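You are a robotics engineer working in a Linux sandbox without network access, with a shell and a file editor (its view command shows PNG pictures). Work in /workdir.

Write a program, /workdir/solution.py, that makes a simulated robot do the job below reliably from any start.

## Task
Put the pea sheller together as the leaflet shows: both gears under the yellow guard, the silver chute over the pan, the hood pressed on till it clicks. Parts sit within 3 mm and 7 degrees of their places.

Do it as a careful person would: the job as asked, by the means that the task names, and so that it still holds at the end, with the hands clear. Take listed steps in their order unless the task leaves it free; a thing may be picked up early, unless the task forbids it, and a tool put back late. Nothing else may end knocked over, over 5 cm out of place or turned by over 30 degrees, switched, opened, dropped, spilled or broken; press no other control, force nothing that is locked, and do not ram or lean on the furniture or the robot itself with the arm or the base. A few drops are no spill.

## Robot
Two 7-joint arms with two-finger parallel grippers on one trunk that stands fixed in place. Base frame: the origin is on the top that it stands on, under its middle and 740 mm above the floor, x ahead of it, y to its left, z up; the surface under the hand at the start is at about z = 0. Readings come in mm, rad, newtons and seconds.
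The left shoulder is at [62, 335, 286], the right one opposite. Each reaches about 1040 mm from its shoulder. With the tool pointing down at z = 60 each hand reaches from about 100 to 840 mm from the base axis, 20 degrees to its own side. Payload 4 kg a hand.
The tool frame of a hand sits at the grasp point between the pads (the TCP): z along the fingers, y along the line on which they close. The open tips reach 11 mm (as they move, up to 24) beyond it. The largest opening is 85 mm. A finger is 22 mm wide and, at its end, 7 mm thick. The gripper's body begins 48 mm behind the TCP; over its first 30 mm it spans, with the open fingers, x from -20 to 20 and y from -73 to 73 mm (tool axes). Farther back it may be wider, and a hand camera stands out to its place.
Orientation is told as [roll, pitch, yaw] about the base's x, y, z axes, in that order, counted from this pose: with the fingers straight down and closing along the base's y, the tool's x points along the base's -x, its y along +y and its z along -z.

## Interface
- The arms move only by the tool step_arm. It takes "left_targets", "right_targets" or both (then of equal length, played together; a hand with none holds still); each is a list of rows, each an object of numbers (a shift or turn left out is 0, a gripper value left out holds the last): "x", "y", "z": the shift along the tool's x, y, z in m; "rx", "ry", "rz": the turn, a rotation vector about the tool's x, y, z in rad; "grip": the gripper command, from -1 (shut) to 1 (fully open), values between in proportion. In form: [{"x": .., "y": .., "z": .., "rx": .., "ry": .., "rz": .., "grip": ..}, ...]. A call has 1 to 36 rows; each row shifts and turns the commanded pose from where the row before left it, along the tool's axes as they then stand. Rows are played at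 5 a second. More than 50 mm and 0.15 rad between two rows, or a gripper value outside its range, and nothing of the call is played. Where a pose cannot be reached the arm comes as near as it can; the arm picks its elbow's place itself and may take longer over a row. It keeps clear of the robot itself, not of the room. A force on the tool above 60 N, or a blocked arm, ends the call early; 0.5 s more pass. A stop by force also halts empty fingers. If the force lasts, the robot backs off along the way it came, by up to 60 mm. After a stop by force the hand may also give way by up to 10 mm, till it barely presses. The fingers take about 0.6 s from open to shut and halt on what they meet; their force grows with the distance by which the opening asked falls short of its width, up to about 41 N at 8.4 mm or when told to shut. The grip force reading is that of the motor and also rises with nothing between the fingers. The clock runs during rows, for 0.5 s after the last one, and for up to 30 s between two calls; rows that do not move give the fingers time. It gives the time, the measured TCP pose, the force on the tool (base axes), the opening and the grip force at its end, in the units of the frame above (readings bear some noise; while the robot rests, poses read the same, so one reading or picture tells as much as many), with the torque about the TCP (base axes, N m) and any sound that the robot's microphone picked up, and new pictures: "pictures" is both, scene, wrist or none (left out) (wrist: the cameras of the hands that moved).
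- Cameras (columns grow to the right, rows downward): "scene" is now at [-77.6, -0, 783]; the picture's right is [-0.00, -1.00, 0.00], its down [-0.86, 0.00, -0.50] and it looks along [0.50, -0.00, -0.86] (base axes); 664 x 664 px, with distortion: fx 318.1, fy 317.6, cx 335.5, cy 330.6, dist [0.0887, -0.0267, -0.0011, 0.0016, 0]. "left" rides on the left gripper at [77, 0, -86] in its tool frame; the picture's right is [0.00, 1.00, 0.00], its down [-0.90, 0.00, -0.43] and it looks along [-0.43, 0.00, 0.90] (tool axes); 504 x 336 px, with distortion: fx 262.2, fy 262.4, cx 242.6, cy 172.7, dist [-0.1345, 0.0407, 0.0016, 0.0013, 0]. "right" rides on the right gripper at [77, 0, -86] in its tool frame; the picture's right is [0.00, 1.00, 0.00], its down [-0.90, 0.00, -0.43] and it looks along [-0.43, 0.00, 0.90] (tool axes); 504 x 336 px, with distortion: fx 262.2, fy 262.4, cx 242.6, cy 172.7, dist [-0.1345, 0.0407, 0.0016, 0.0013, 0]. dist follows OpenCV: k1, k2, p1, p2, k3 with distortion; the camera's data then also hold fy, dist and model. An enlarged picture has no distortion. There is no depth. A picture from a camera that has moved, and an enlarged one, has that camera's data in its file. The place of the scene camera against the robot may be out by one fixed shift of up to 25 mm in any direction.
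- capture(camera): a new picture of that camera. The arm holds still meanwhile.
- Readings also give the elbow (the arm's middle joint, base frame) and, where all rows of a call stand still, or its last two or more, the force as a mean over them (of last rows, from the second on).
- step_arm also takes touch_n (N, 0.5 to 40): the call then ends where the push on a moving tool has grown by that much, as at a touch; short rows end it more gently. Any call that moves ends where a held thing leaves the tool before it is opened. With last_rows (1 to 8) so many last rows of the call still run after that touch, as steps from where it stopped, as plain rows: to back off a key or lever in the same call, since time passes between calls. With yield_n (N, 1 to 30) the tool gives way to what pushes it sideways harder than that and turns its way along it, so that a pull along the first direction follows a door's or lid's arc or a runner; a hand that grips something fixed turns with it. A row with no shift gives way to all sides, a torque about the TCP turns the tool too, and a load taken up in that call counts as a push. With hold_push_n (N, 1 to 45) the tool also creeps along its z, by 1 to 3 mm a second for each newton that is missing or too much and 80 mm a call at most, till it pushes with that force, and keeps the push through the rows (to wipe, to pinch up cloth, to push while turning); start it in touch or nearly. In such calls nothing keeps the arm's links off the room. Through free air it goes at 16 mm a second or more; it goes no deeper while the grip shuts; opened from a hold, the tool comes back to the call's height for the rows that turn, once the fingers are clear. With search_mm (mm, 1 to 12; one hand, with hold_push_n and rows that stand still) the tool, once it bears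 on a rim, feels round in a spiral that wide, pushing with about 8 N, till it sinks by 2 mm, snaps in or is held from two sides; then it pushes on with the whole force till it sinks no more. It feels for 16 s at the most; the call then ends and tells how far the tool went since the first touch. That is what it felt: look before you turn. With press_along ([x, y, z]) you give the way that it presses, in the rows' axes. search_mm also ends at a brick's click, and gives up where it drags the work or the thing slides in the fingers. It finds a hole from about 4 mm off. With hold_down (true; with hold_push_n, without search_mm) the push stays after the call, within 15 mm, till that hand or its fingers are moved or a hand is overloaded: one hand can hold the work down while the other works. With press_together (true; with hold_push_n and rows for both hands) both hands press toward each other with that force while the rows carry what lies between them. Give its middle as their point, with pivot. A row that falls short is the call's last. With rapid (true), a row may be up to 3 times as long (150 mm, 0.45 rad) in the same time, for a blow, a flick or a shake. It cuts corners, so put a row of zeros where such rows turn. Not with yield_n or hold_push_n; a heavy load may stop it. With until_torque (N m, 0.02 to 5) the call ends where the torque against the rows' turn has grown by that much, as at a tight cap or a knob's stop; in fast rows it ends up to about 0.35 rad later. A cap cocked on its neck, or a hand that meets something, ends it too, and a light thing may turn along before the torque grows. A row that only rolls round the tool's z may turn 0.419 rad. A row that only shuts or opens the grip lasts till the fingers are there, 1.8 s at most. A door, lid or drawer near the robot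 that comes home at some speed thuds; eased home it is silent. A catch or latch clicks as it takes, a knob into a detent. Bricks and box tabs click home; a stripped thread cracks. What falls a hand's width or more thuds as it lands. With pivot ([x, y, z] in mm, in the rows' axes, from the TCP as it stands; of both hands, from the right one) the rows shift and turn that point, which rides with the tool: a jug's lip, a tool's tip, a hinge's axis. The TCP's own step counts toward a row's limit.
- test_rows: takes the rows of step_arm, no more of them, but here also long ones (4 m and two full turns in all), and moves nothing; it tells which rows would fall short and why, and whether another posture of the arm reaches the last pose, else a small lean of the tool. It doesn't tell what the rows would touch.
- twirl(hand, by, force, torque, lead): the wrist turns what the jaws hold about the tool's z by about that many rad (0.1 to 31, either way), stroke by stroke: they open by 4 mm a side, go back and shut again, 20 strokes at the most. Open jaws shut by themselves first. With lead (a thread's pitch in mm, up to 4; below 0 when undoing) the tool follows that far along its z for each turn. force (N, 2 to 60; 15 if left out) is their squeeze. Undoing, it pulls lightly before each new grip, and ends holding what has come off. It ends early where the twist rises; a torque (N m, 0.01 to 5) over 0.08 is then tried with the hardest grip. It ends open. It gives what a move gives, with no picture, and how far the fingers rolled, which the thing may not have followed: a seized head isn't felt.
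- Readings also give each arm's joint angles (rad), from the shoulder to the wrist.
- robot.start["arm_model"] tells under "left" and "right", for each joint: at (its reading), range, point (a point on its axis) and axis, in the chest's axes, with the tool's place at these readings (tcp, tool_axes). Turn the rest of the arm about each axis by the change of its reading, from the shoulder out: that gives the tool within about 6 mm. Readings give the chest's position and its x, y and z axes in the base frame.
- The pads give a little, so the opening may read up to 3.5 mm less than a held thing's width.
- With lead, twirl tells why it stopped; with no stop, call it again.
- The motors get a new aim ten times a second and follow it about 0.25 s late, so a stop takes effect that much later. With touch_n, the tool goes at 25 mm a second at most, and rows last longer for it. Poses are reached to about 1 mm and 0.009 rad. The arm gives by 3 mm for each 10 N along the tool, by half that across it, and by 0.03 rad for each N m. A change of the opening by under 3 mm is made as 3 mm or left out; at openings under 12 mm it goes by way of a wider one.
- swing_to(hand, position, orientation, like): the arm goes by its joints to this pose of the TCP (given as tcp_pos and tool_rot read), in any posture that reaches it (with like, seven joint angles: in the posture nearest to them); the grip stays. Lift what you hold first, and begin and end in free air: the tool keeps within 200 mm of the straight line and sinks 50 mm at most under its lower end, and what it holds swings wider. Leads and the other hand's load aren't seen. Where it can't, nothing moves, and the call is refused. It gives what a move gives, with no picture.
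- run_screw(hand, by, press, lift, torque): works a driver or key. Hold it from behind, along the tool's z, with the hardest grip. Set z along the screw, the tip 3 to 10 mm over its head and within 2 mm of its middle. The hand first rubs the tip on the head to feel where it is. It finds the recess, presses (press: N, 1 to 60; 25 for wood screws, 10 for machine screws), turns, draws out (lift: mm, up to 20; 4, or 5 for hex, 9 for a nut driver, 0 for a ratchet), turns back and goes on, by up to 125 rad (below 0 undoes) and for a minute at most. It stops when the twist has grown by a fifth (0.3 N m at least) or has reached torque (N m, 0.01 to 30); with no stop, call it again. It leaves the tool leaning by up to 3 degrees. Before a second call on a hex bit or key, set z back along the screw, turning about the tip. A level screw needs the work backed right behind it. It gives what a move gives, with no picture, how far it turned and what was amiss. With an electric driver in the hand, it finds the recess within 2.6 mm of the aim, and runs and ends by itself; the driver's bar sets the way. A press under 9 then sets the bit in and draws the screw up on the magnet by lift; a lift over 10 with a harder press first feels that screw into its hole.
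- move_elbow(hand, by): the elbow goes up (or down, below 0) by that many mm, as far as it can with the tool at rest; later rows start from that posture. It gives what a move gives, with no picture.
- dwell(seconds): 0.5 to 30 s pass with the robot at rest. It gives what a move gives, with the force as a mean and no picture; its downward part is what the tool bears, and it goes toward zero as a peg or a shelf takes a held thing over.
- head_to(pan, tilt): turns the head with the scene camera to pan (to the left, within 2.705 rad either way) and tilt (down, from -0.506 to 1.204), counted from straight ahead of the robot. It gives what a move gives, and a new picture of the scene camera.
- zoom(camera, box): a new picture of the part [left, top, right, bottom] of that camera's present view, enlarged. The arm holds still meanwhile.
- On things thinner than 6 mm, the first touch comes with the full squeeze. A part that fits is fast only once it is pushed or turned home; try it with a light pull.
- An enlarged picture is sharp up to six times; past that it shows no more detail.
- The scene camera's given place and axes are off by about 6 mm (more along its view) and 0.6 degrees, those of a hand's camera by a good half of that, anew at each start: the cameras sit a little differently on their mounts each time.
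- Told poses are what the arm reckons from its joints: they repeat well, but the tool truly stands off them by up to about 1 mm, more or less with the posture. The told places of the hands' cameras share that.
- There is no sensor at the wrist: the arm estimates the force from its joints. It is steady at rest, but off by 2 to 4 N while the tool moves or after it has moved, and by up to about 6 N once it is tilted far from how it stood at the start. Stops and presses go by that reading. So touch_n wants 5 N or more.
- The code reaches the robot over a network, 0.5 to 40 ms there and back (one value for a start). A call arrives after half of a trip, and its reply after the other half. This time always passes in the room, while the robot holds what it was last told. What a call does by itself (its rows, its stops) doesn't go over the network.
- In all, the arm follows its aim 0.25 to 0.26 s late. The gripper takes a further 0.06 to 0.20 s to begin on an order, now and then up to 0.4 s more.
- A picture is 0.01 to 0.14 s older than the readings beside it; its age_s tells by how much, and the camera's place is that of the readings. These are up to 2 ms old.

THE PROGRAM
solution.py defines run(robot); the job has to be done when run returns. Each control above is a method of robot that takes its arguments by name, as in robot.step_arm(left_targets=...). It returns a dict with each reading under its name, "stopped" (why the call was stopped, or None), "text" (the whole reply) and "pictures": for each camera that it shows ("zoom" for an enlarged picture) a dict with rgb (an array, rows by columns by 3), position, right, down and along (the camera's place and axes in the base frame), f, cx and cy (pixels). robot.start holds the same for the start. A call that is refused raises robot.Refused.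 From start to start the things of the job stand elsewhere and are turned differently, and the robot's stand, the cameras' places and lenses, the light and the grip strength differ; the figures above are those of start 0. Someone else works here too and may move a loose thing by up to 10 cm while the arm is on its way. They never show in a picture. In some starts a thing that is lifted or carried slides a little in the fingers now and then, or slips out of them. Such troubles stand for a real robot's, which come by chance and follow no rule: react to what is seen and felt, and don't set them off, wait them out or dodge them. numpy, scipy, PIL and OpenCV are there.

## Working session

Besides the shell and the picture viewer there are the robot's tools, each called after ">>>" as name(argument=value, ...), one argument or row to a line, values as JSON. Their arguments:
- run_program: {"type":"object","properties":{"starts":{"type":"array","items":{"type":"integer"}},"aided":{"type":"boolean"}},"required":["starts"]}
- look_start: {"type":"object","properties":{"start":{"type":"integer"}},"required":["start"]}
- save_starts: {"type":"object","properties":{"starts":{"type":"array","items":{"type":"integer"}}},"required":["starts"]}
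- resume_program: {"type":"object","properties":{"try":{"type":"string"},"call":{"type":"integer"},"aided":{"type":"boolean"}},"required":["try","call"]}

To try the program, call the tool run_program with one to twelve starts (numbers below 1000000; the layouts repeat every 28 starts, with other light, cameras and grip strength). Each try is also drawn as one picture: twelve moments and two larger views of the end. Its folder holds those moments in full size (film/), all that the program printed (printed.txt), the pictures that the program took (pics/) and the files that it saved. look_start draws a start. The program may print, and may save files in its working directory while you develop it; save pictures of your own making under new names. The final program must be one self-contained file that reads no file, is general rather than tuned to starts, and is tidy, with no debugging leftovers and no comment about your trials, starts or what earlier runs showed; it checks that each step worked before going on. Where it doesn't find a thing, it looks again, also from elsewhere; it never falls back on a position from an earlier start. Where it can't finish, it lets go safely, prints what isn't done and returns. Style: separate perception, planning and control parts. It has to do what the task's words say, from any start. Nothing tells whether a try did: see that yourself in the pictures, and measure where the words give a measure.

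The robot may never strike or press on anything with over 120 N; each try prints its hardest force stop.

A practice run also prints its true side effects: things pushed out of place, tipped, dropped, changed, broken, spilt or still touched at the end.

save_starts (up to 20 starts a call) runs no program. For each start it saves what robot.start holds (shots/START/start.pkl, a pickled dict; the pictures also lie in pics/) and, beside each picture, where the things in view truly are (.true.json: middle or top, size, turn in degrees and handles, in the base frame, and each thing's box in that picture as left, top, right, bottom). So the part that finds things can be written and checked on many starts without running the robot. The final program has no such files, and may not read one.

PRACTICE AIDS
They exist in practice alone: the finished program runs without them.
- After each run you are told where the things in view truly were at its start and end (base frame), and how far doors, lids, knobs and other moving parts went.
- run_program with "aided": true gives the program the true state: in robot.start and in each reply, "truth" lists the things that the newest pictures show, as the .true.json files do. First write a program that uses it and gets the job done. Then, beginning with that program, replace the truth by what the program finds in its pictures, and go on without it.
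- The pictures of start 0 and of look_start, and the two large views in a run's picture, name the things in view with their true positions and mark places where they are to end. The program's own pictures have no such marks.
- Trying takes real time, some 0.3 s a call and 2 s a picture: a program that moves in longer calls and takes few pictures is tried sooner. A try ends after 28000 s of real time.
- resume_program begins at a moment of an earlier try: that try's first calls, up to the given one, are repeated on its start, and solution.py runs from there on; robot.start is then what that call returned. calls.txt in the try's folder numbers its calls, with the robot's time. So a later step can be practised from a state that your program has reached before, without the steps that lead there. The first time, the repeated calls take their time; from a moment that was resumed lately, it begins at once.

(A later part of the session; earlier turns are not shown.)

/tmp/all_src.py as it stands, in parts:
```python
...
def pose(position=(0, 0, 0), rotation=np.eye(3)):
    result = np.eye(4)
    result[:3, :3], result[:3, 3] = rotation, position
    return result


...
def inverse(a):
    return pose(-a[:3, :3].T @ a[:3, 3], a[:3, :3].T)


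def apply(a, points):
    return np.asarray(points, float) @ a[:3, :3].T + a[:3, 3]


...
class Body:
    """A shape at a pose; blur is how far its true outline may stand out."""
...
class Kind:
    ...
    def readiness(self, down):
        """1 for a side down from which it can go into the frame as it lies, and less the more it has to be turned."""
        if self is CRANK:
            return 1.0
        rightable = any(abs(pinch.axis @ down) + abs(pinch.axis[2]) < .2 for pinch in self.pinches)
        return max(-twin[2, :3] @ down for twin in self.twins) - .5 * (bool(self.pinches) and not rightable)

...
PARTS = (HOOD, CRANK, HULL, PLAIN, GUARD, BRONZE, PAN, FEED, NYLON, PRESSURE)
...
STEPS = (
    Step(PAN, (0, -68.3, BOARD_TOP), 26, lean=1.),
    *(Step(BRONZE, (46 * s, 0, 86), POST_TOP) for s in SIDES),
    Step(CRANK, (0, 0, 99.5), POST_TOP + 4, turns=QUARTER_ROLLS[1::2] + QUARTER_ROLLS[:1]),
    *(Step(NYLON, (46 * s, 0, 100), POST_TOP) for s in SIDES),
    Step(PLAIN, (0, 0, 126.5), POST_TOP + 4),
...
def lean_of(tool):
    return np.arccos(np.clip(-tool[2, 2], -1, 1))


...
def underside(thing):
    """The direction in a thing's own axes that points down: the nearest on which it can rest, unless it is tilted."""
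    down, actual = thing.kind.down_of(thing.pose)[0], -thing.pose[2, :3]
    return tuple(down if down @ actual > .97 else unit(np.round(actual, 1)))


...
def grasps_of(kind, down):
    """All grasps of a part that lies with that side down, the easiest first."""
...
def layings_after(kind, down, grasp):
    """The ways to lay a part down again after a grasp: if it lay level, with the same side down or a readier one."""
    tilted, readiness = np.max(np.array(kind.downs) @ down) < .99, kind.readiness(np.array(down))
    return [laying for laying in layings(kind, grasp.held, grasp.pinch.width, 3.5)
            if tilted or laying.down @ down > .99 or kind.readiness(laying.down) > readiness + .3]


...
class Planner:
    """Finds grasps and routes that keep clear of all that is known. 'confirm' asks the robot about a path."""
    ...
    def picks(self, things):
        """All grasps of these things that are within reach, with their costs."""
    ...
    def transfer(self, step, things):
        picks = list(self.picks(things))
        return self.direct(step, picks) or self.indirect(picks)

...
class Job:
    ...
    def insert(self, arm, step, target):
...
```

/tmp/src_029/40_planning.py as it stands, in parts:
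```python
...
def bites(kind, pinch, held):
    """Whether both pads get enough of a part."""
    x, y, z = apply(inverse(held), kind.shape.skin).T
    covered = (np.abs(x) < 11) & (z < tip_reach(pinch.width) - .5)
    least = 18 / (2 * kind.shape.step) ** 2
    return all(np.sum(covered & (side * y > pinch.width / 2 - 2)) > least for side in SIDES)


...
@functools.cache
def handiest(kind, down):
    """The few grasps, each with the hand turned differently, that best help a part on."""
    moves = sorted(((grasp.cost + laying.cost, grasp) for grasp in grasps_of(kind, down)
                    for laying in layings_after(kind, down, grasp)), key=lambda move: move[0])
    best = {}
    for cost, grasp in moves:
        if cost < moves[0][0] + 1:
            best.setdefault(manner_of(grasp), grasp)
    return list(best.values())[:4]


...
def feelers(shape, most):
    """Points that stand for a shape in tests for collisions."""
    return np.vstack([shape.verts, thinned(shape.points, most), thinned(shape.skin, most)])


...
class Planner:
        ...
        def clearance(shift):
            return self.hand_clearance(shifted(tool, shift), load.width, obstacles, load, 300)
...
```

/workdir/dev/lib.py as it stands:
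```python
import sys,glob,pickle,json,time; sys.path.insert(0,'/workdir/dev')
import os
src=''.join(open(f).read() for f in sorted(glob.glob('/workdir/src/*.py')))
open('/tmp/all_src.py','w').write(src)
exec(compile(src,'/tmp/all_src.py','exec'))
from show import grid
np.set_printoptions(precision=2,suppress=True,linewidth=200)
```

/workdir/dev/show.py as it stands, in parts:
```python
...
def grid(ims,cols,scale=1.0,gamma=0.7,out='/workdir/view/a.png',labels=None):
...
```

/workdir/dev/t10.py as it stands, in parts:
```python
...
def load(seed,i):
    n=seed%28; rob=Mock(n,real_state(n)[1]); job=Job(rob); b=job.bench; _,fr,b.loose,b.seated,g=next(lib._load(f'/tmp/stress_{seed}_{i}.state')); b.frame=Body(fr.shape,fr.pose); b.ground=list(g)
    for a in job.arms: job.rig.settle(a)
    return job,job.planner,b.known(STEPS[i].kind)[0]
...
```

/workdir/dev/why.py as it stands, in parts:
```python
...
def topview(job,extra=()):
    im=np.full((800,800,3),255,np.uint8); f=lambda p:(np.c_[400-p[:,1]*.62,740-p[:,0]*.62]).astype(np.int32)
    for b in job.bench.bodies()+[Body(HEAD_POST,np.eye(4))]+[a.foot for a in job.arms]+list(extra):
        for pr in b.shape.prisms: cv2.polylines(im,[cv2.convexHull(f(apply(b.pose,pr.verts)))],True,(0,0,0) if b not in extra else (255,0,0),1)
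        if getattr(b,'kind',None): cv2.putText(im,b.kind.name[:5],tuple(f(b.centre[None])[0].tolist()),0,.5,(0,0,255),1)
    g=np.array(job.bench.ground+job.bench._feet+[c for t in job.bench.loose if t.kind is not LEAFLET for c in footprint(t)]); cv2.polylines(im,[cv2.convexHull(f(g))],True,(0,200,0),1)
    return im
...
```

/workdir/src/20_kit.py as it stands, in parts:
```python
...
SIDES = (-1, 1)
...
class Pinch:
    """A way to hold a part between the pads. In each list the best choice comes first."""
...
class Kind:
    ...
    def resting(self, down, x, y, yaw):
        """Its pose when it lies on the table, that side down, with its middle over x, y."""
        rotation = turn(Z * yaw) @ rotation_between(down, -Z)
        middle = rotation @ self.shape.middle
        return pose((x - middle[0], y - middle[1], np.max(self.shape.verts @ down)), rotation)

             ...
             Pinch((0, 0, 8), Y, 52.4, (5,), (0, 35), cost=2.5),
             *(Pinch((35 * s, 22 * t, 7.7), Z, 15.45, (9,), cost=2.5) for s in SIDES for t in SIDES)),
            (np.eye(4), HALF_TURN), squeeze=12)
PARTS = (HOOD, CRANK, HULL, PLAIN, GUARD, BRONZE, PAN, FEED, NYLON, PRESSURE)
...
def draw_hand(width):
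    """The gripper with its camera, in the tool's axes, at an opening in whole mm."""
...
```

```bash
ls /tmp/bash_jobs.1000/39b2b686a536; cat /tmp/bash_jobs.1000/39b2b686a536/rc 2>/dev/null; cat /tmp/a.txt /tmp/b.txt | cut -c1-260; pgrep -af odd.py
```

```text
pid
stderr
stdout
waiter
0 pea1:2 bro2:2 nyl1:2 pre2:3 hul5:2 fee1:2 gea2:2 
   FAIL hood d1 [983.  43.  14.]  no hood is to be found.
2 pea2:2 bro3:3 nyl2:2 pre3:2 hul1:3 fee2:2 gea3:3 hoo2:2
4 pea3:4(118s) bro1:2 nyl1:2 pre1:2 hul2:2 fee3:3 gea4:3 
   FAIL hood d3 [828.  88.  16.] 44*44/0p2 0*0/0p2 0*0/0p2 0*0/0p2 0*0/0p2 0*0/0p2 66*55/59p2 
6 pea1:2 bro2:2 nyl2:3 pre2:3(106s) hul3:2 fee4:2 gea5:3 
   FAIL hood d1 [ 709. -305.   14.]  no hood is to be found.
8 pea2:2 bro3:3 nyl1:2 pre3:2 hul4:2 fee5:2 gea1:2 hoo2:2
10 pea3:3(49s) bro1:2 nyl2:2(67s) pre1:2 hul5:2 fee1:2 gea2:3 hoo3:3
12 pea1:2 bro2:2 nyl1:2 pre2:3(95s) hul1:3 fee2:2 gea3:3 
   FAIL hood d1 [750.  96.  14.]  no hood is to be found.
1 pea1:2 bro2:2 nyl1:2(31s) pre2:3(222s) hul5:2 fee1:2 gea2:2 
   FAIL hood d1 [ 711. -116.   14.]  no hood is to be found.
3 pea2:2 bro3:3 nyl2:2 pre3:2 hul1:3 fee2:2(25s) gea3:2 hoo2:2
5 pea3:3 bro1:2 nyl1:2 pre1:2 hul2:2 fee3:3 gea4:2 
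   ok hood d3 [896. -56.  16.] 44*44/0p2 0*0/0p2 0*0/0p2 66*55/59p2 0 
7 pea1:2 bro2:2 nyl2:2 pre2:3 hul3:2 fee4:2 gea5:3 hoo1:2
9 pea2:2 bro3:3 nyl1:2 pre3:2 hul4:2 fee5:2 gea1:3 
   FAIL hood d2 [892. -61.  26.]  no hood is to be found.
11 pea3:3 bro1:2 nyl2:2 pre1:2 hul5:2 fee1:2 gea2:2 hoo3:3
13 pea1:2 bro2:2 nyl1:2 pre2:3(31s) hul1:3 fee2:2 gea3:3 hoo1:2
   MOCK: out of reach left [ 1.41  1.41  0.46  0.55 -0.13  2.04 -2.71] [ 245.   -117.09   62.89]
   MOCK: out of reach left [ 1.41  1.41  0.46  0.55 -0.13  2.04 -2.71] [ 245.   -117.09   80.39]
15 pea2:2 bro3:3 nyl2:2(76s) pre3:2 hul2:2 fee3:3 gea4:2 hoo2:2
```

```bash
cd /workdir/dev; ls; ls /tmp/stress_*; grep -l "stress_" *.py; cat /tmp/a.txt | tail -3 | cut -c1-200
```

```text
astray.py
base.py
bench.py
benchall.sh
both.sh
build.sh
cases.py
collect.py
colours.pkl
colours.py
colours2.py
debug.py
ed.py
eng.py
exp8.py
fit_frame.py
fit_misc.py
fit_parts.py
frameP.pkl
frameP2.pkl
frameP3.pkl
kin.py
layouts.pkl
layouts.py
lib.py
list_hard.py
mock.py
mockall.sh
mont.py
odd.py
odd.sh
partsP.pkl
refit.py
replay.py
rerun.py
show.py
show2.py
slips.py
slips2.py
stats.py
stress.py
stress.sh
sum.py
t1.py
t10.py
t11.py
t12.py
t13.py
t14.py
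t15.py
t16.py
t17.py
t18.py
t19.py
t2.py
t20.py
t21.py
t22.py
t23.py
t24.py
t25.py
t26.py
t27.py
t28.py
t29.py
t3.py
t30.py
t31.py
t32.py
t33.py
t34.py
t35.py
t36.py
t37.py
t38.py
t39.py
t4.py
t40.py
t41.py
t5.py
t6.py
t6.sh
t7.py
t8.py
t9.py
t_blob.py
t_leaf.py
t_leaf2.py
t_survey.py
track.py
tri.py
try_astray.py
why.py
/tmp/stress_0_12.state
/tmp/stress_12_12.state
/tmp/stress_1_12.state
/tmp/stress_4_12.state
/tmp/stress_6_12.state
/tmp/stress_9_12.state
odd.py
stress.py
t10.py
t9.py
10 pea3:3(49s) bro1:2 nyl2:2(67s) pre1:2 hul5:2 fee1:2 gea2:3 hoo3:3
12 pea1:2 bro2:2 nyl1:2 pre2:3(95s) hul1:3 fee2:2 gea3:3 
   FAIL hood d1 [750.  96.  14.]  no hood is to be found.
```

```bash
cd /workdir/dev; cat t10.py; cat why.py | head -60; python - <<'E'
from lib import *
for k in PARTS:
    print(k.name,[ (np.round(d,2).tolist(), round(k.readiness(d),2), len(grasps_of(k,tuple(d)))) for d in k.downs])
E
```

```text
from replay import *
from mock import *
def load(seed,i):
    n=seed%28; rob=Mock(n,real_state(n)[1]); job=Job(rob); b=job.bench; _,fr,b.loose,b.seated,g=next(lib._load(f'/tmp/stress_{seed}_{i}.state')); b.frame=Body(fr.shape,fr.pose); b.ground=list(g)
    for a in job.arms: job.rig.settle(a)
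    return job,job.planner,b.known(STEPS[i].kind)[0]
if __name__=='__main__':
  for seed in (104,110):
    job,P,t=load(seed,3)
    for c,arm,th,g in P.picks([t]):
        o=P.opening_for(arm,th,g)
        if o:
            tool=th.pose@g.closing; obs=P.obstacles(arm,th); look=backed(tool,90)
            print(seed,arm.name,'lean',round(np.degrees(lean_of(tool))),tool[:3,0],'floor %.1f'%P.hand_clearance(tool,g.pinch.width,[]),'reach',np.linalg.norm(apply(tool,arm.chain.wrist)-arm.chain.shoulder).round())
            if seed==110:
                for path,q in itertools.islice(P.routes(arm,arm.joints,arm.tool,look,obs+[th],o),2):
                    q2=P.trace(arm,q,[look,tool,shifted(tool,25*Z)],obs); print('     ',q,q2)
from mock import *
import collections
def topview(job,extra=()):
    im=np.full((800,800,3),255,np.uint8); f=lambda p:(np.c_[400-p[:,1]*.62,740-p[:,0]*.62]).astype(np.int32)
    for b in job.bench.bodies()+[Body(HEAD_POST,np.eye(4))]+[a.foot for a in job.arms]+list(extra):
        for pr in b.shape.prisms: cv2.polylines(im,[cv2.convexHull(f(apply(b.pose,pr.verts)))],True,(0,0,0) if b not in extra else (255,0,0),1)
        if getattr(b,'kind',None): cv2.putText(im,b.kind.name[:5],tuple(f(b.centre[None])[0].tolist()),0,.5,(0,0,255),1)
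    g=np.array(job.bench.ground+job.bench._feet+[c for t in job.bench.loose if t.kind is not LEAFLET for c in footprint(t)]); cv2.polylines(im,[cv2.convexHull(f(g))],True,(0,200,0),1)
    return im
if __name__=='__main__':
  ims=[]
  for n,name in eval(sys.argv[1]):
    rob=Mock(n); job=Job(rob); install(job,rob,n,False); job.prepare(); step=[s for s in STEPS if s.kind.name.startswith(name)][0]
    for s in STEPS[:STEPS.index(step)]:
        t=job.known(s.kind)[0]; job.bench.loose.remove(t); t.pose=job.bench.frame.pose@pose(s.seat); job.bench.seated.append(t)
    P=job.planner
    for t in job.known(step.kind):
        C=collections.Counter()
        def spy(nm):
            o=getattr(Planner,nm); st=isinstance(Planner.__dict__[nm],staticmethod)
            def g(*a,**k):
                r=o(*a,**k) if st else o(P,*a,**k)
                if nm=='spots': r=list(itertools.islice(r,12))
                C[nm,a[0].name[0],bool(r)]+=1; return r
            setattr(P,nm,g)
        for nm in('can_seat','opening_for','can_hold','carry','spots'): spy(nm)
        pk=list(P.picks([t])); r=P.transfer(step,[t])
        print(n,name,t.centre,round(yaw_of(t.pose),2),'picks',collections.Counter(p[1].name for p in pk),bool(r),dict(C))
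    ims.append(topview(job))
  grid(ims,3,.66,gamma=1)
hood [([-0.0, -0.0, -1.0], np.float64(1.0), 450), ([0.0, 0.55, 0.83], np.float64(-0.83), 58), ([0.0, 1.0, 0.0], np.float64(0.0), 116), ([-0.0, -0.0, 1.0], np.float64(-1.0), 424)]
crank roller [([-0.0, -1.0, -0.08], 1.0, 418), ([0.0, 1.0, -0.08], 1.0, 418)]
hull chute [([-0.0, -0.0, -1.0], np.float64(1.0), 174), ([0.0, 0.35, 0.94], np.float64(-0.94), 186), ([0.0, 1.0, -0.0], np.float64(0.0), 196), ([-0.93, 0.38, -0.0], np.float64(-0.5), 74), ([0.0, -1.0, -0.0], np.float64(0.0), 164), ([0.93, 0.38, -0.0], np.float64(-0.5), 74)]
plain roller [([-0.0, -0.0, -1.0], np.float64(1.0), 682)]
gear guard [([-0.0, -0.0, -1.0], np.float64(1.0), 156), ([-0.0, -1.0, -0.0], np.float64(0.0), 66), ([1.0, -0.0, -0.0], np.float64(0.0), 66), ([-1.0, -0.0, 0.0], np.float64(0.0), 66), ([-0.0, 1.0, 0.0], np.float64(0.0), 66), ([0.0, 0.0, 1.0], np.float64(-1.0), 130)]
bronze bearing [([-0.0, -0.0, -1.0], np.float64(1.0), 412), ([0.0, 1.0, 0.0], np.float64(0.0), 570), ([-1.0, 0.0, 0.0], np.float64(0.0), 440), ([-0.0, -0.0, 1.0], np.float64(-1.0), 412)]
pea pan [([-0.0, -0.0, -1.0], np.float64(1.0), 326), ([-1.0, 0.0, 0.0], np.float64(0.0), 126), ([-0.0, -1.0, -0.0], np.float64(0.0), 347), ([0.0, 0.0, 1.0], np.float64(-1.0), 308)]
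feed chute [([-0.0, -0.0, -1.0], np.float64(1.0), 188), ([-0.85, -0.47, -0.23], np.float64(-0.27), 94), ([0.85, -0.47, -0.23], np.float64(-0.27), 94), ([0.0, 0.17, 0.99], np.float64(-0.99), 186), ([-0.0, -0.89, -0.46], np.float64(0.46), 192), ([0.0, 0.93, 0.37], np.float64(-0.37), 144)]
nylon bearing [([-0.0, -0.0, -1.0], np.float64(1.0), 552), ([-0.0, 1.0, -0.0], np.float64(0.0), 580), ([1.0, -0.0, 0.0], np.float64(0.0), 356)]
pressure block [([-0.0, -0.0, -1.0], np.float64(1.0), 522), ([-0.0, 1.0, -0.0], np.float64(0.0), 580), ([-0.0, 0.0, 1.0], np.float64(-1.0), 522), ([1.0, -0.0, 0.0], np.float64(0.0), 440)]
```

```bash
cd /workdir/dev; pkill -f odd.py; sed -i 's/job.rig.settle(a)/job.rig.swing(a,a.home,a.ready)/' t10.py; cat > t42.py <<'E'
from t10 import *
import collections
from why import topview
ims=[]
for seed,i in eval(sys.argv[1]):
    job,P,t=load(seed,i); step=STEPS[i]
    C=collections.Counter()
    def spy(nm):
        o=getattr(Planner,nm); st=isinstance(Planner.__dict__[nm],staticmethod)
        def g(*a,**k):
            r=o(*a,**k) if st else o(P,*a,**k)
            if nm=='spots': r=list(itertools.islice(r,12))
            C[nm,a[0].name[0],bool(r)]+=1; return r
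        setattr(P,nm,g)
    for nm in('can_seat','opening_for','carry','spots'): spy(nm)
    down=underside(t); pk=list(P.picks([t])); r=P.transfer(step,[t])
    print(seed,t.kind.name,t.centre,np.round(down,2),'picks',collections.Counter((p[1].name,t.kind.pinches.index(p[3].pinch),len(layings_after(t.kind,down,p[3]))>0) for p in pk),bool(r),dict(C))
    G=grasps_of(t.kind,down); print('   grasps',collections.Counter((t.kind.pinches.index(g.pinch),round(np.degrees(lean_of(t.pose@g.held))/5)*5,tuple(sorted({tuple(np.round(l.down,1).tolist()) for l in layings_after(t.kind,down,g)}))) for g in G))
    ims.append(topview(job))
grid(ims,3,.6,gamma=1)
E
python t42.py "[(s,12) for s in (0,12,1,6,9)]" 2>&1 | cut -c1-1500
```

```text
0 hood [982.83  42.8   14.42] [0.   0.55 0.83] picks Counter({('left', 1, True): 1}) False {('opening_for', 'l', False): 1}
   grasps Counter({(3, 60, ((-0.0, -0.0, -1.0), (0.0, 0.6, 0.8), (0.0, 1.0, 0.0))): 8, (5, 60, ((-0.0, -0.0, -1.0), (0.0, 0.6, 0.8), (0.0, 1.0, 0.0))): 8, (3, 55, ((-0.0, -0.0, -1.0), (0.0, 0.6, 0.8), (0.0, 1.0, 0.0))): 6, (5, 55, ((-0.0, -0.0, -1.0), (0.0, 0.6, 0.8), (0.0, 1.0, 0.0))): 6, (3, 65, ((-0.0, -0.0, -1.0), (0.0, 0.6, 0.8), (0.0, 1.0, 0.0))): 4, (5, 65, ((-0.0, -0.0, -1.0), (0.0, 0.6, 0.8), (0.0, 1.0, 0.0))): 4, (1, 10, ((0.0, 0.6, 0.8), (0.0, 1.0, 0.0))): 3, (1, 20, ((0.0, 0.6, 0.8),)): 2, (1, 20, ((0.0, 0.6, 0.8), (0.0, 1.0, 0.0))): 2, (1, 35, ((0.0, 0.6, 0.8),)): 2, (1, 45, ((0.0, 0.6, 0.8),)): 2, (1, 45, ((-0.0, -0.0, -1.0), (0.0, 0.6, 0.8), (0.0, 1.0, 0.0))): 2, (1, 0, ((0.0, 0.6, 0.8),)): 1, (1, 0, ((0.0, 0.6, 0.8), (0.0, 1.0, 0.0))): 1, (1, 10, ((0.0, 0.6, 0.8),)): 1, (1, 35, ((0.0, 0.6, 0.8), (0.0, 1.0, 0.0))): 1, (1, 35, ((-0.0, -0.0, -1.0), (0.0, 0.6, 0.8), (0.0, 1.0, 0.0))): 1, (1, 55, ((-0.0, -0.0, -1.0),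 (0.0, 0.6, 0.8), (0.0, 1.0, 0.0))): 1, (1, 55, ((0.0, 0.6, 0.8),)): 1, (1, 65, ((-0.0, -0.0, -1.0), (0.0, 0.6, 0.8), (0.0, 1.0, 0.0))): 1, (1, 65, ((0.0, 0.6, 0.8),)): 1})
12 hood [750.46  96.39  14.42] [0.   0.55 0.83] picks Counter({('left', 1, True): 10, ('right', 1, True): 8}) False {('opening_for', 'l', False): 10, ('opening_for', 'r', False): 8}
   grasps Counter({(3, 60, ((-0.0, -0.0, -1.0), (0.0, 0.6, 0.8), (0.0, 1.0, 0.0))): 8, (5, 60, ((-0.0, -0.0, -1.0), (0.0, 0.6, 0.8), (0.0, 1.0, 0.0))): 8, (3, 55, ((-0.0, -0.0, -1.0), (0.0, 0.6, 0.8), (0.0, 1.0, 0.0))): 6, (5, 55, ((-0.0, -0.0, -1.0), (0.0, 0.6, 0.8), (0.0, 1.0, 0.0))): 6, (3, 65, ((-0.0, -0.0, -1.0), (0.0, 0.6, 0.8), (0.0, 1.0, 0.0))): 4, (5, 65, ((-0.0, -0.0, -1.0), (0.0, 0.6, 0.8), (0.0, 1.0, 0.0))): 4, (1, 10, ((0.0, 0.6, 0.8), (0.0, 1.0, 0.0))): 3, (1, 20, ((0.0, 0.6, 0.8),)): 2, (1, 20, ((0.0, 0.6, 0.8), (0.0, 1.0, 0.0))): 2, (1, 35, ((0.0, 0.6, 0.8),)): 2, (1, 45, ((0.0, 0.6, 0.8),)): 2, (1, 45, ((-0.0, -0.0, -1.0), (0.0, 0.6, 0.8), (0.0, 1.0, 0.0))): 2, (1, 0, ((0.0, 0.6, 0.8),)): 1, (1, 0, ((0.0, 0.6, 0.8), (0.0, 1.0, 0.0))): 1, (1, 10, ((0.0, 0.6, 0.8),)): 1, (1, 35, ((0.0, 0.6, 0.8), (0.0, 1.0, 0.0))): 1, (1, 35, ((-0.0, -0.0, -1.0), (0.0, 0.6, 0.8), (0.0, 1.0, 0.0))): 1, (1, 55, ((-0.0, -0.0, -1.0), (0.0, 0.6, 0.8), (0.0, 1.0, 0.0))): 1, (1, 55, ((0.0, 0.6, 0.8),)): 1, (1, 65, ((-0.0, -0.0, -1.0), (0.0, 0.6, 0.8), (0.0, 1.0, 0.0))): 1, (1, 65, ((0.0, 0.6, 0.8),)): 1})
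1 hood [ 710.52 -115.59   14.42] [0.   0.55 0.83] picks Counter({('right', 1, True): 16, ('right', 5, True): 10, ('left', 1, True): 8, ('right', 3, True): 8}) False {('opening_for', 'r', False): 34, ('opening_for', 'l', False): 8}
   grasps Counter({(3, 60, ((-0.0, -0.0, -1.0), (0.0, 0.6, 0.8), (0.0, 1.0, 0.0))): 8, (5, 60, ((-0.0, -0.0, -1.0), (0.0, 0.6, 0.8), (0.0, 1.0, 0.0))): 8, (3, 55, ((-0.0, -0.0, -1.0), (0.0, 0.6, 0.8), (0.0, 1.0, 0.0))): 6, (5, 55, ((-0.0, -0.0, -1.0), (0.0, 0.6, 0.8), (0.0, 1.0, 0.0))): 6, (3, 65, ((-0.0, -0.0, -1.0), (0.0, 0.6, 0.8), (0.0, 1.0, 0.0))): 4, (5, 65, ((-0.0, -0.0, -1.0), (0.0, 0.6, 0.8), (0.0, 1.0, 0.0))): 4, (1, 10, ((0.0, 0.6, 0.8), (0.0, 1.0, 0.0))): 3, (1, 20, ((0.0, 0.6, 0.8),)): 2, (1, 20, ((0.0, 0.6, 0.8), (0.0, 1.0, 0.0))): 2, (1, 35, ((0.0, 0.6, 0.8),)): 2, (1, 45, ((0.0, 0.6, 0.8),)): 2, (1, 45, ((-0.0, -0.0, -1.0), (0.0, 0.6, 0.8), (0.0, 1.0, 0.0))): 2, (1, 0, ((0.0, 0.6, 0.8),)): 1, (1, 0, ((0.0, 0.6, 0.8), (0.0, 1.0, 0.0))): 1, (1, 10, ((0.0, 0.6, 0.8),)): 1, (1, 35, ((0.0, 0.6, 0.8), (0.0, 1.0, 0.0))): 1, (1, 35, ((-0.0, -0.0, -1.0), (0.0, 0.6, 0.8), (0.0, 1.0, 0.0))): 1, (1, 55, ((-0.0, -0.0, -1.0), (0.0, 0.6, 0.8), (0.0, 1.0, 0.0))): 1, (1, 55, ((0.0, 0.6, 0.8),)): 1, (1, 65, ((-0.0, -0.0, -1.0), (0.0, 0.6, 0.8), (0.0, 1.0, 0.0))): 1, (1, 65, ((0.0, 0.6, 0.8),)): 1})
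6 hood [ 709.24 -304.89   14.42] [0.   0.55 0.83] picks Counter({('right', 1, True): 18, ('right', 5, True): 8, ('right', 3, True): 6, ('left', 1, True): 2}) False {('opening_for', 'r', False): 32, ('opening_for', 'l', False): 2}
   grasps Counter({(3, 60, ((-0.0, -0.0, -1.0), (0.0, 0.6, 0.8), (0.0, 1.0, 0.0))): 8, (5, 60, ((-0.0, -0.0, -1.0), (0.0, 0.6, 0.8), (0.0, 1.0, 0.0))): 8, (3, 55, ((-0.0, -0.0, -1.0), (0.0, 0.6, 0.8), (0.0, 1.0, 0.0))): 6, (5, 55, ((-0.0, -0.0, -1.0), (0.0, 0.6, 0.8), (0.0, 1.0, 0.0))): 6, (3, 65, ((-0.0, -0.0, -1.0), (0.0, 0.6, 0.8), (0.0, 1.0, 0.0))): 4, (5, 65, ((-0.0, -0.0, -1.0), (0.0, 0.6, 0.8), (0.0, 1.0, 0.0))): 4, (1, 10, ((0.0, 0.6, 0.8), (0.0, 1.0, 0.0))): 3, (1, 20, ((0.0, 0.6, 0.8),)): 2, (1, 20, ((0.0, 0.6, 0.8), (0.0, 1.0, 0.0))): 2, (1, 35, ((0.0, 0.6, 0.8),)): 2, (1, 45, ((0.0, 0.6, 0.8),)): 2, (1, 45, ((-0.0, -0.0, -1.0), (0.0, 0.6, 0.8), (0.0, 1.0, 0.0))): 2, (1, 0, ((0.0, 0.6, 0.8),)): 1, (1, 0, ((0.0, 0.6, 0.8), (0.0, 1.0, 0.0))): 1, (1, 10, ((0.0, 0.6, 0.8),)): 1, (1, 35, ((0.0, 0.6, 0.8), (0.0, 1.0, 0.0))): 1, (1, 35, ((-0.0, -0.0, -1.0), (0.0, 0.6, 0.8), (0.0, 1.0, 0.0))): 1, (1, 55, ((-0.0, -0.0, -1.0), (0.0, 0.6, 0.8), (0.0, 1.0, 0.0))): 1, (1, 55, ((0.0, 0.6, 0.8),)): 1, (1, 65, ((-0.0, -0.0, -1.0), (0.0, 0.6, 0.8), (0.0, 1.0, 0.0))): 1, (1, 65, ((0.0, 0.6, 0.8),)): 1})
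9 hood [892.31 -61.02  26.2 ] [0. 1. 0.] picks Counter({('left', 1, True): 5, ('right', 1, True): 5}) False {('opening_for', 'r', False): 5, ('opening_for', 'l', False): 5}
   grasps Counter({(1, 10, ((-0.0, -0.0, -1.0), (0.0, 1.0, 0.0))): 4, (3, 10, ((-0.0, -0.0, -1.0), (0.0, 1.0, 0.0))): 4, (4, 10, ((-0.0, -0.0, -1.0), (0.0, 1.0, 0.0))): 4, (5, 10, ((-0.0, -0.0, -1.0), (0.0, 1.0, 0.0))): 4, (6, 10, ((-0.0, -0.0, -1.0), (0.0, 1.0, 0.0))): 4, (3, 20, ((-0.0, -0.0, -1.0), (0.0, 1.0, 0.0))): 4, (4, 20, ((-0.0, -0.0, -1.0), (0.0, 1.0, 0.0))): 4, (5, 20, ((-0.0, -0.0, -1.0), (0.0, 1.0, 0.0))): 4, (6, 20, ((-0.0, -0.0, -1.0), (0.0, 1.0, 0.0))): 4, (3, 35, ((-0.0, -0.0, -1.0), (0.0, 1.0, 0.0))): 4, (4, 35, ((-0.0, -0.0, -1.0), (0.0, 1.0, 0.0))): 4, (5, 35, ((-0.0, -0.0, -1.0), (0.0, 1.0, 0.0))): 4, (6, 35, ((-0.0, -0.0, -1.0), (0.0, 1.0, 0.0))): 4, (3, 45, ((-0.0, -0.0, -1.0), (0.0, 1.0, 0.0))): 4, (4, 45, ((-0.0, -0.0, -1.0), (0.0, 1.0, 0.0))): 4, (5, 45, ((-0.0, -0.0, -1.0), (0.0, 1.0, 0.0))): 4, (6, 45, ((-0.0, -0.0, -1.0), (0.0, 1.0, 0.0))): 4, (3, 55, ((-0.0, -0.0, -1.0), (0.0, 1.0, 0.0))): 4, (5, 55, ((-0.0, -0.0, -1.0), (0.0, 1.0, 0.0))): 4, (1, 20, ((-0.0, -0.0, -1.0), (0.0, 1.0, 0.0))): 3, (1, 0, ((-0.0, -0.0, -1.0), (0.0, 1.0, 0.0))): 2, (1, 35, ((0.0, 1.0, 0.0),)): 2, (1, 35, ((-0.0, -0.0, -1.0), (0.0, 1.0, 0.0))): 2, (1, 45, ((0.0, 1.0, 0.0),)): 2, (1, 45, ((-0.0, -0.0, -1.0), (0.0, 1.0, 0.0))): 2, (3, 0, ((-0.0, -0.0, -1.0), (0.0, 1.0, 0.0))): 2, (4, 0, ((0.0, 1.0, 0.0),)): 2, (5, 0, ((-0.0, -0.0, -1.0), (0.0, 1.0, 0.0))): 2, (6, 0, ((0.0, 1.0, 0.0),)): 2, (1, 55, ((0.0, 1.0, 0.0),)): 2, (1, 55, ((-0.0, -0.0, -1.0), (0.0, 1.0, 0.0))): 2, 
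```

```bash
cd /workdir; sed -n 1,255p src/10_geometry.py
```

```text
# =============================================================================================
# Geometry
# =============================================================================================

X, Y, Z = np.eye(3)


def turn(rotvec):
    """Rotation matrix of a rotation vector."""
    return cv2.Rodrigues(np.array(rotvec, float))[0]


def rotvec_of(rotation):
    return Rotation.from_matrix(rotation[:3, :3]).as_rotvec()


def rotation_between(a, b):
    """The least rotation that takes the unit vector a to b."""
    axis = np.cross(a, b)
    if np.linalg.norm(axis) < 1e-6:
        axis = np.cross(a, Y if abs(a[1]) < .9 else Z)
    return turn(unit(axis) * np.arccos(np.clip(a @ b, -1, 1)))


def pose(position=(0, 0, 0), rotation=np.eye(3)):
    result = np.eye(4)
    result[:3, :3], result[:3, 3] = rotation, position
    return result


def planar(x, y, yaw, z=0.0):
    return pose((x, y, z), turn(Z * yaw))


def nudge(six):
    """Pose from a shift and a rotation vector."""
    return pose(six[:3], turn(six[3:6]))


def inverse(a):
    return pose(-a[:3, :3].T @ a[:3, 3], a[:3, :3].T)


def apply(a, points):
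    return np.asarray(points, float) @ a[:3, :3].T + a[:3, 3]


def shifted(a, shift):
    return pose(a[:3, 3] + shift, a[:3, :3])


def yaw_of(a):
    return np.arctan2(a[1, 0], a[0, 0])


def angle_between(a, b):
    return np.arccos(np.clip((np.sum(a[:3, :3] * b[:3, :3]) - 1) / 2, -1, 1))


def gap_between(a, b):
    return np.linalg.norm(a[:3, 3] - b[:3, 3])


def part_way(start, goal, share):
    """The pose that lies that share of the way from one pose to another."""
    rotation = start[:3, :3] @ turn(rotvec_of(inverse(start) @ goal) * share)
    return pose(start[:3, 3] + (goal - start)[:3, 3] * share, rotation)


def unit(v):
    return v / np.maximum(np.linalg.norm(v, axis=-1, keepdims=True), 1e-9)


def thinned(items, most):
    """Up to so many of the items, evenly spread."""
    return items if len(items) <= most else items[np.linspace(0, len(items) - 1, most).astype(int)]


class Prism:
    """A convex outline drawn out from lo to hi along a coordinate axis."""

    def __init__(self, axis, outline, lo, hi, paint=None):
        outline = np.array(outline, float)
        n = len(outline)
        self.paint = paint
        self.verts = np.vstack([np.insert(outline, axis, end, axis=1) for end in sorted((lo, hi))])
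        along = np.eye(3)[axis]
        sides = unit(np.cross(np.roll(self.verts[:n], -1, axis=0) - self.verts[:n], along))
        sides *= np.sign(np.sum(sides * (self.verts[:n] - self.verts.mean(0)), axis=1))[:, None]
        self.normals = np.vstack([sides, -along, along])
        self.offsets = np.max(self.verts @ self.normals.T, axis=0)
        self.edges = [edge for i in range(n) for edge in (
            (i, (i + 1) % n, i, n), (n + i, n + (i + 1) % n, i, n + 1), (i, n + i, (i - 1) % n, i))]
        self.centre = (self.verts.min(0) + self.verts.max(0)) / 2
        self.radius = np.linalg.norm(self.verts - self.centre, axis=1).max()

    def distance(self, points):
        """Lower bound of each point's distance from the prism; below zero inside it."""
        return np.max(points @ self.normals.T - self.offsets, axis=1)

    def hides(self, points, eye, grow):
        """Which points the prism, grown by that much, hides from the eye; none if it is the eye's own housing."""
        hidden = np.zeros(len(points), bool)
        rays = points - eye
        nearest = np.clip(rays @ (self.centre - eye) / np.sum(rays * rays, axis=1), 0, 1)
        close = np.linalg.norm(eye + rays * nearest[:, None] - self.centre, axis=1) < self.radius + 2 * abs(grow)
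        if close.any() and self.distance(eye[None]) > grow:
            rate = rays[close] @ self.normals.T
            rate[np.abs(rate) < 1e-9] = 1e-9
            crossing = (self.offsets + grow - self.normals @ eye) / rate
            enter = np.where(rate < 0, crossing, 0).max(axis=1)
            leave = np.where(rate > 0, crossing, 1).min(axis=1)
            hidden[close] = enter < leave
        return hidden


def box(x, y, z, paint=None):
    return Prism(2, [(x[0], y[0]), (x[1], y[0]), (x[1], y[1]), (x[0], y[1])], *z, paint=paint)


def rod(radius, lo, hi, at=(0, 0), axis=0, paint=None):
    angles = np.arange(32) * np.pi / 16
    outline = np.c_[np.cos(angles), np.sin(angles)] * radius + at
    return Prism(axis, outline, lo, hi, paint)


def flipped(outline, first=1, second=1):
    return np.array(outline, float) * (first, second)


class Shape:
    """A union of prisms, with sample points along its edges and over its faces.
    It has the colour 'paint' where its prisms have none of their own, and no telling colour within 'shade'.
    If it is 'filleted', its hollow edges don't show."""

    def __init__(self, prisms, step, paint=None, shade=None, filleted=False):
        self.prisms, self.step, self.paint, self.shade, self.filleted = prisms, step, paint, shade, filleted
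        self.verts = np.vstack([p.verts for p in prisms])
        self.lo, self.hi = self.verts.min(0), self.verts.max(0)
        self.centre = (self.lo + self.hi) / 2
        self.radius = np.linalg.norm(self.verts - self.centre, axis=1).max()
        self._sample_edges(step)
        self._sample_faces(2 * step)

    def _sample_edges(self, step):
        rows, first = [], 0
        for prism in self.prisms:
            for a, b, left, right in prism.edges:
                count = max(1, int(round(np.linalg.norm(prism.verts[a] - prism.verts[b]) / step)))
                rows += [(first + a, first + b, (k + .5) / count, *prism.normals[left], *prism.normals[right])
                         for k in range(count)]
            first += len(prism.verts)
        rows = np.array(rows)
        a, b = self.verts[rows[:, 0].astype(int)], self.verts[rows[:, 1].astype(int)]
        points, left, right = a + (b - a) * rows[:, 2:3], rows[:, 3:6], rows[:, 6:9]
        cosine = np.sum(left * right, axis=1, keepdims=True)
        bare = [self.distance(points + .12 * one - .12 * unit(other - one * cosine)) > 0
                for one, other in ((left, right), (right, left))]
        hollow = (self.distance(points + .12 * (left + right)) < 0) & (not self.filleted)
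        covered = [self.distance(points + .12 * one + .12 * unit(other - one * cosine)) < 0
                   for one, other in ((left, right), (right, left))]
        real = (bare[0] & bare[1]) | (bare[0] & covered[0] & hollow) | (bare[1] & covered[1] & hollow)
        self.points, self.tangents = points[real], unit(b - a)[real]
        self.left, self.right = left[real], right[real]
        self.inner = ~(bare[0] & bare[1])[real]
        self.sharp = cosine[real, 0] < .9

    def _sample_faces(self, step):
        points, normals, paints = [], [], []
        for prism in self.prisms:
            lo, hi = prism.verts.min(0), prism.verts.max(0)
            ticks = [np.linspace(a, b, 2 * max(1, round((b - a) / step)) + 1)[1::2] for a, b in zip(lo, hi)]
            for axis, sign in itertools.product(range(3), (-1, 1)):
                start = np.stack(np.meshgrid(*[[(lo, hi)[sign > 0][i] + sign] if i == axis else ticks[i]
                                               for i in range(3)]), axis=-1).reshape(-1, 3)
                facing = sign * prism.normals[:, axis]
                travel = np.where(facing > 1e-6, (start @ prism.normals.T - prism.offsets)
                                  / np.maximum(facing, 1e-6), -np.inf)
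                hit = start - sign * np.eye(3)[axis] * travel.max(axis=1)[:, None]
                face = prism.normals[travel.argmax(axis=1)]
                keep = ((prism.distance(hit) < 1e-6) & (np.abs(face[:, axis]) > .7)
                        & (self.distance(hit + .1 * face) > 0))
                points.append(hit[keep])
                normals.append(face[keep])
                paints += [prism.paint or self.paint] * keep.sum()
        self.skin, self.skin_normals = np.vstack(points), np.vstack(normals)
        if self.shade:
            paints = ['shade' if dark else paint for dark, paint in zip(self.shade.distance(self.skin) < 0, paints)]
        self.paints = {name: np.array([paint == name for paint in paints]) for name in dict.fromkeys(paints)}
        painted = self.skin[self.paints[self.paint]]
        self.middle = (painted.min(0) + painted.max(0)) / 2

    def distance(self, points):
        return np.min([prism.distance(points) for prism in self.prisms], axis=0)

    def hides(self, points, eye, grow=-.06):
        hidden = np.zeros(len(points), bool)
        for prism in self.prisms:
            hidden[~hidden] = prism.hides(points[~hidden], eye, grow)
        return hidden

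    def edges_seen(self, eye, most):
        """Up to so many points on edges that show from the eye, and the edges' directions."""
        rays = eye - self.points
        left, right = np.sum(rays * self.left, axis=1), np.sum(rays * self.right, axis=1)
        border = (left * right < 0) & ~self.inner
        crease = self.sharp & np.where(self.inner, np.maximum(left, right) > 0, np.minimum(left, right) > 0)
        index = thinned(np.flatnonzero(border | crease), most)
        index = index[~self.hides(self.points[index], eye)]
        return self.points[index], self.tangents[index]

    def skin_seen(self, eye, most):
        """Up to so many points of each colour that show from the eye, and their colours."""
        facing = np.sum(unit(eye - self.skin) * self.skin_normals, axis=1) > .2
        groups = [thinned(self.skin[facing & painted], most) for painted in self.paints.values()]
        points, paints = np.vstack(groups), np.repeat(list(self.paints), [len(group) for group in groups])
        shown = ~self.hides(points, eye)
        return points[shown], paints[shown]


@dataclass(eq=False)
class Body:
    """A shape at a pose; blur is how far its true outline may stand out."""
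    shape: Shape
    pose: np.ndarray
    blur: float = .4

    @property
    def centre(self):
        return apply(self.pose, self.shape.centre)

    @property
    def bounds(self):
        """The lowest and the highest corner of a box round it."""
        half = np.abs(self.pose[:3, :3]) @ (self.shape.hi - self.shape.centre)
        return self.centre - half, self.centre + half

    def near(self, lo, hi):
        """Whether it may reach into the box between these corners."""
        least, most = self.bounds
        return (least < hi).all() and (most > lo).all()

    def hides(self, points, eye, grow):
        back = inverse(self.pose)
        return self.shape.hides(apply(back, points), apply(back, eye), grow)

    def clearance(self, points, radii=0.0):
        """The least distance of these points, or balls, from the body."""
        local = apply(inverse(self.pose), points)
        rough = np.max(np.maximum(self.shape.lo - local, local - self.shape.hi), axis=1) - radii
        close = rough < 30
        if not close.any():
            return 30.0
        return np.min(self.shape.distance(local[close]) - np.broadcast_to(radii, len(points))[close])
```

```bash
cd /workdir; python - <<'E'
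import sys; sys.path.insert(0,'/workdir/dev'); from ed import *
sub('20_kit.py', """             *(Pinch((35 * s, 22 * t, 7.7), Z, 15.45, (9,), cost=2.5) for s in SIDES for t in SIDES)),
""", """             *(Pinch((35 * s, 22 * t, 7.7), Z, 15.45, (9,), cost=2.5) for s in SIDES for t in SIDES),
             *(Pinch((0, 24.15 * s, 4), Y, 3.9, (4.5,), (0, 12), cost=3.5) for s in SIDES)),
""")
sub('40_planning.py', """    \"\"\"Whether both pads get enough of a part.\"\"\"
    x, y, z = apply(inverse(held), kind.shape.skin).T
""", """    \"\"\"Whether the hand fits round a part, and both pads get enough of it.\"\"\"
    if Body(kind.shape, inverse(held)).clearance(feelers(draw_hand(round(pinch.width + 8)), 400)) < 0:
        return False
    x, y, z = apply(inverse(held), kind.shape.skin).T
""")
E
cd dev; python - <<'E'
from lib import *
import collections
for k in PARTS:
    t=time.process_time()
    print(k.name,[ (len(grasps_of(k,tuple(d))), dict(collections.Counter(k.pinches.index(g.pinch) for g in grasps_of(k,tuple(d))))) for d in k.downs], '%.1fs'%(time.process_time()-t))
    print('     handiest',[[(k.pinches.index(g.pinch),round(np.degrees(lean_of(k.resting(d,0,0,0)@g.held)))) for g in handiest(k,tuple(d))] for d in k.downs])
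E
python t42.py "[(s,12) for s in (0,12,1,6,9)]" 2>&1 | grep -v grasps | cut -c1-400
```

```text
hood [(450, {0: 360, 1: 24, 2: 66}), (168, {3: 18, 5: 18, 7: 72, 8: 60}), (76, {3: 24, 4: 14, 5: 24, 6: 14}), (216, {2: 72, 7: 72, 8: 72})] 0.9s
     handiest [[(0, 0), (0, 0), (0, 11), (0, 11)], [(3, 57), (3, 57), (3, 57), (3, 57)], [(3, 0), (3, 0), (3, 11), (3, 11)], [(2, 66), (2, 66)]]
crank roller [(415, {0: 393, 2: 22}), (415, {0: 393, 2: 22})] 0.4s
     handiest [[(0, 5), (0, 5), (0, 12), (0, 12)], [(0, 5), (0, 5), (0, 12), (0, 12)]]
hull chute [(159, {0: 128, 1: 16, 2: 15}), (131, {0: 84, 1: 23, 2: 24}), (84, {0: 32, 3: 26, 4: 26}), (60, {4: 26, 3: 8, 2: 26}), (149, {0: 144, 3: 3, 4: 2}), (57, {3: 26, 4: 5, 1: 26})] 0.7s
     handiest [[(0, 0), (0, 0), (0, 11), (0, 11)], [(0, 66)], [(0, 44), (0, 44), (0, 55), (0, 55)], [(2, 48), (2, 48), (2, 39), (2, 39)], [(0, 44), (0, 44), (0, 55), (0, 55)], [(1, 48), (1, 48), (1, 39), (1, 39)]]
plain roller [(677, {0: 655, 1: 22})] 0.1s
     handiest [[(0, 0), (0, 0), (0, 11), (0, 11)]]
gear guard [(156, {0: 78, 1: 78}), (64, {1: 64}), (63, {0: 63}), (63, {0: 63}), (65, {1: 65}), (89, {0: 32, 1: 57})] 0.5s
     handiest [[(0, 0), (0, 0), (0, 11), (0, 11)], [(1, 44), (1, 44), (1, 33), (1, 33)], [(0, 44), (0, 44), (0, 55), (0, 33)], [(0, 44), (0, 44), (0, 55), (0, 33)], [(1, 44), (1, 44), (1, 33), (1, 33)], [(0, 44), (0, 44), (0, 44), (0, 44)]]
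bronze bearing [(412, {0: 220, 1: 192}), (570, {0: 340, 2: 230}), (440, {1: 220, 2: 220}), (412, {0: 220, 1: 192})] 1.8s
     handiest [[(0, 0), (0, 0), (0, 11), (0, 11)], [(0, 44), (0, 44), (0, 33), (0, 33)], [(1, 33), (1, 33), (1, 44), (1, 44)], [(0, 44), (0, 44), (0, 44), (0, 44)]]
pea pan [(314, {0: 222, 2: 24, 3: 24, 4: 22, 5: 22}), (96, {1: 78, 2: 9, 3: 9}), (266, {0: 169, 1: 78, 4: 10, 5: 9}), (236, {0: 204, 2: 8, 3: 8, 4: 8, 5: 8})] 1.0s
     handiest [[(0, 0), (0, 0), (0, 11), (0, 11)], [(2, 44), (3, 44), (2, 55), (3, 55)], [(0, 44), (0, 44), (0, 55), (0, 55)], [(0, 66), (0, 66)]]
feed chute [(171, {0: 144, 1: 14, 2: 13}), (61, {2: 26, 3: 8, 4: 26, 1: 1}), (61, {1: 26, 3: 26, 4: 9}), (166, {0: 119, 1: 24, 2: 23}), (127, {0: 79, 3: 24, 4: 24}), (144, {0: 144})] 0.7s
     handiest [[(0, 0), (0, 0), (0, 11), (0, 11)], [(2, 35), (2, 35), (2, 30), (2, 30)], [(1, 35), (1, 35), (1, 30), (1, 30)], [(0, 55), (0, 55), (0, 44)], [(0, 22), (0, 22), (0, 33), (0, 33)], [(0, 44), (0, 44), (0, 33), (0, 33)]]
nylon bearing [(552, {0: 350, 1: 202}), (580, {0: 350, 2: 230}), (356, {1: 136, 2: 220})] 1.1s
     handiest [[(0, 0), (0, 0), (0, 11), (0, 11)], [(0, 44), (0, 44), (0, 44), (0, 44)], [(1, 33), (1, 33), (1, 33), (1, 33)]]
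pressure block [(522, {0: 330, 1: 192}), (580, {0: 350, 2: 230}), (522, {0: 330, 1: 192}), (440, {1: 220, 2: 220})] 1.7s
     handiest [[(0, 0), (0, 0), (0, 11), (0, 11)], [(0, 44), (0, 44), (0, 33), (0, 33)], [(0, 44), (0, 44), (0, 44), (0, 44)], [(1, 44), (1, 44), (1, 33), (1, 33)]]
0 hood [982.83  42.8   14.42] [0.   0.55 0.83] picks Counter({('right', 8, True): 7, ('right', 7, True): 6}) True {('opening_for', 'r', True): 2, ('spots', 'r', True): 2, ('carry', 'r', False): 4, ('opening_for', 'r', False): 5, ('carry', 'r', True): 1}
12 hood [750.46  96.39  14.42] [0.   0.55 0.83] picks Counter({('left', 7, True): 53, ('left', 8, True): 51, ('right', 7, True): 47, ('right', 8, True): 45}) True {('opening_for', 'l', False): 1, ('opening_for', 'r', True): 1, ('spots', 'r', True): 1, ('carry', 'r', True): 1}
1 hood [ 710.52 -115.59   14.42] [0.   0.55 0.83] picks Counter({('left', 7, True): 43, ('right', 7, True): 39, ('left', 8, True): 39, ('right', 8, True): 31, ('right', 5, True): 10, ('right', 3, True): 8}) True {('opening_for', 'r', False): 21, ('opening_for', 'l', False): 4, ('opening_for', 'l', True): 1, ('spots', 'l', True): 1, ('carry', 'l', True): 1}
6 hood [ 709.24 -304.89   14.42] [0.   0.55 0.83] picks Counter({('right', 7, True): 45, ('right', 8, True): 39, ('left', 8, True): 27, ('left', 7, True): 24, ('right', 5, True): 8, ('right', 3, True): 6}) True {('opening_for', 'r', False): 14, ('opening_for', 'r', True): 2, ('spots', 'r', True): 2, ('carry', 'r', False): 4, ('carry', 'r', True): 1}
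9 hood [892.31 -61.02  26.2 ] [0. 1. 0.] picks Counter() False {}
```

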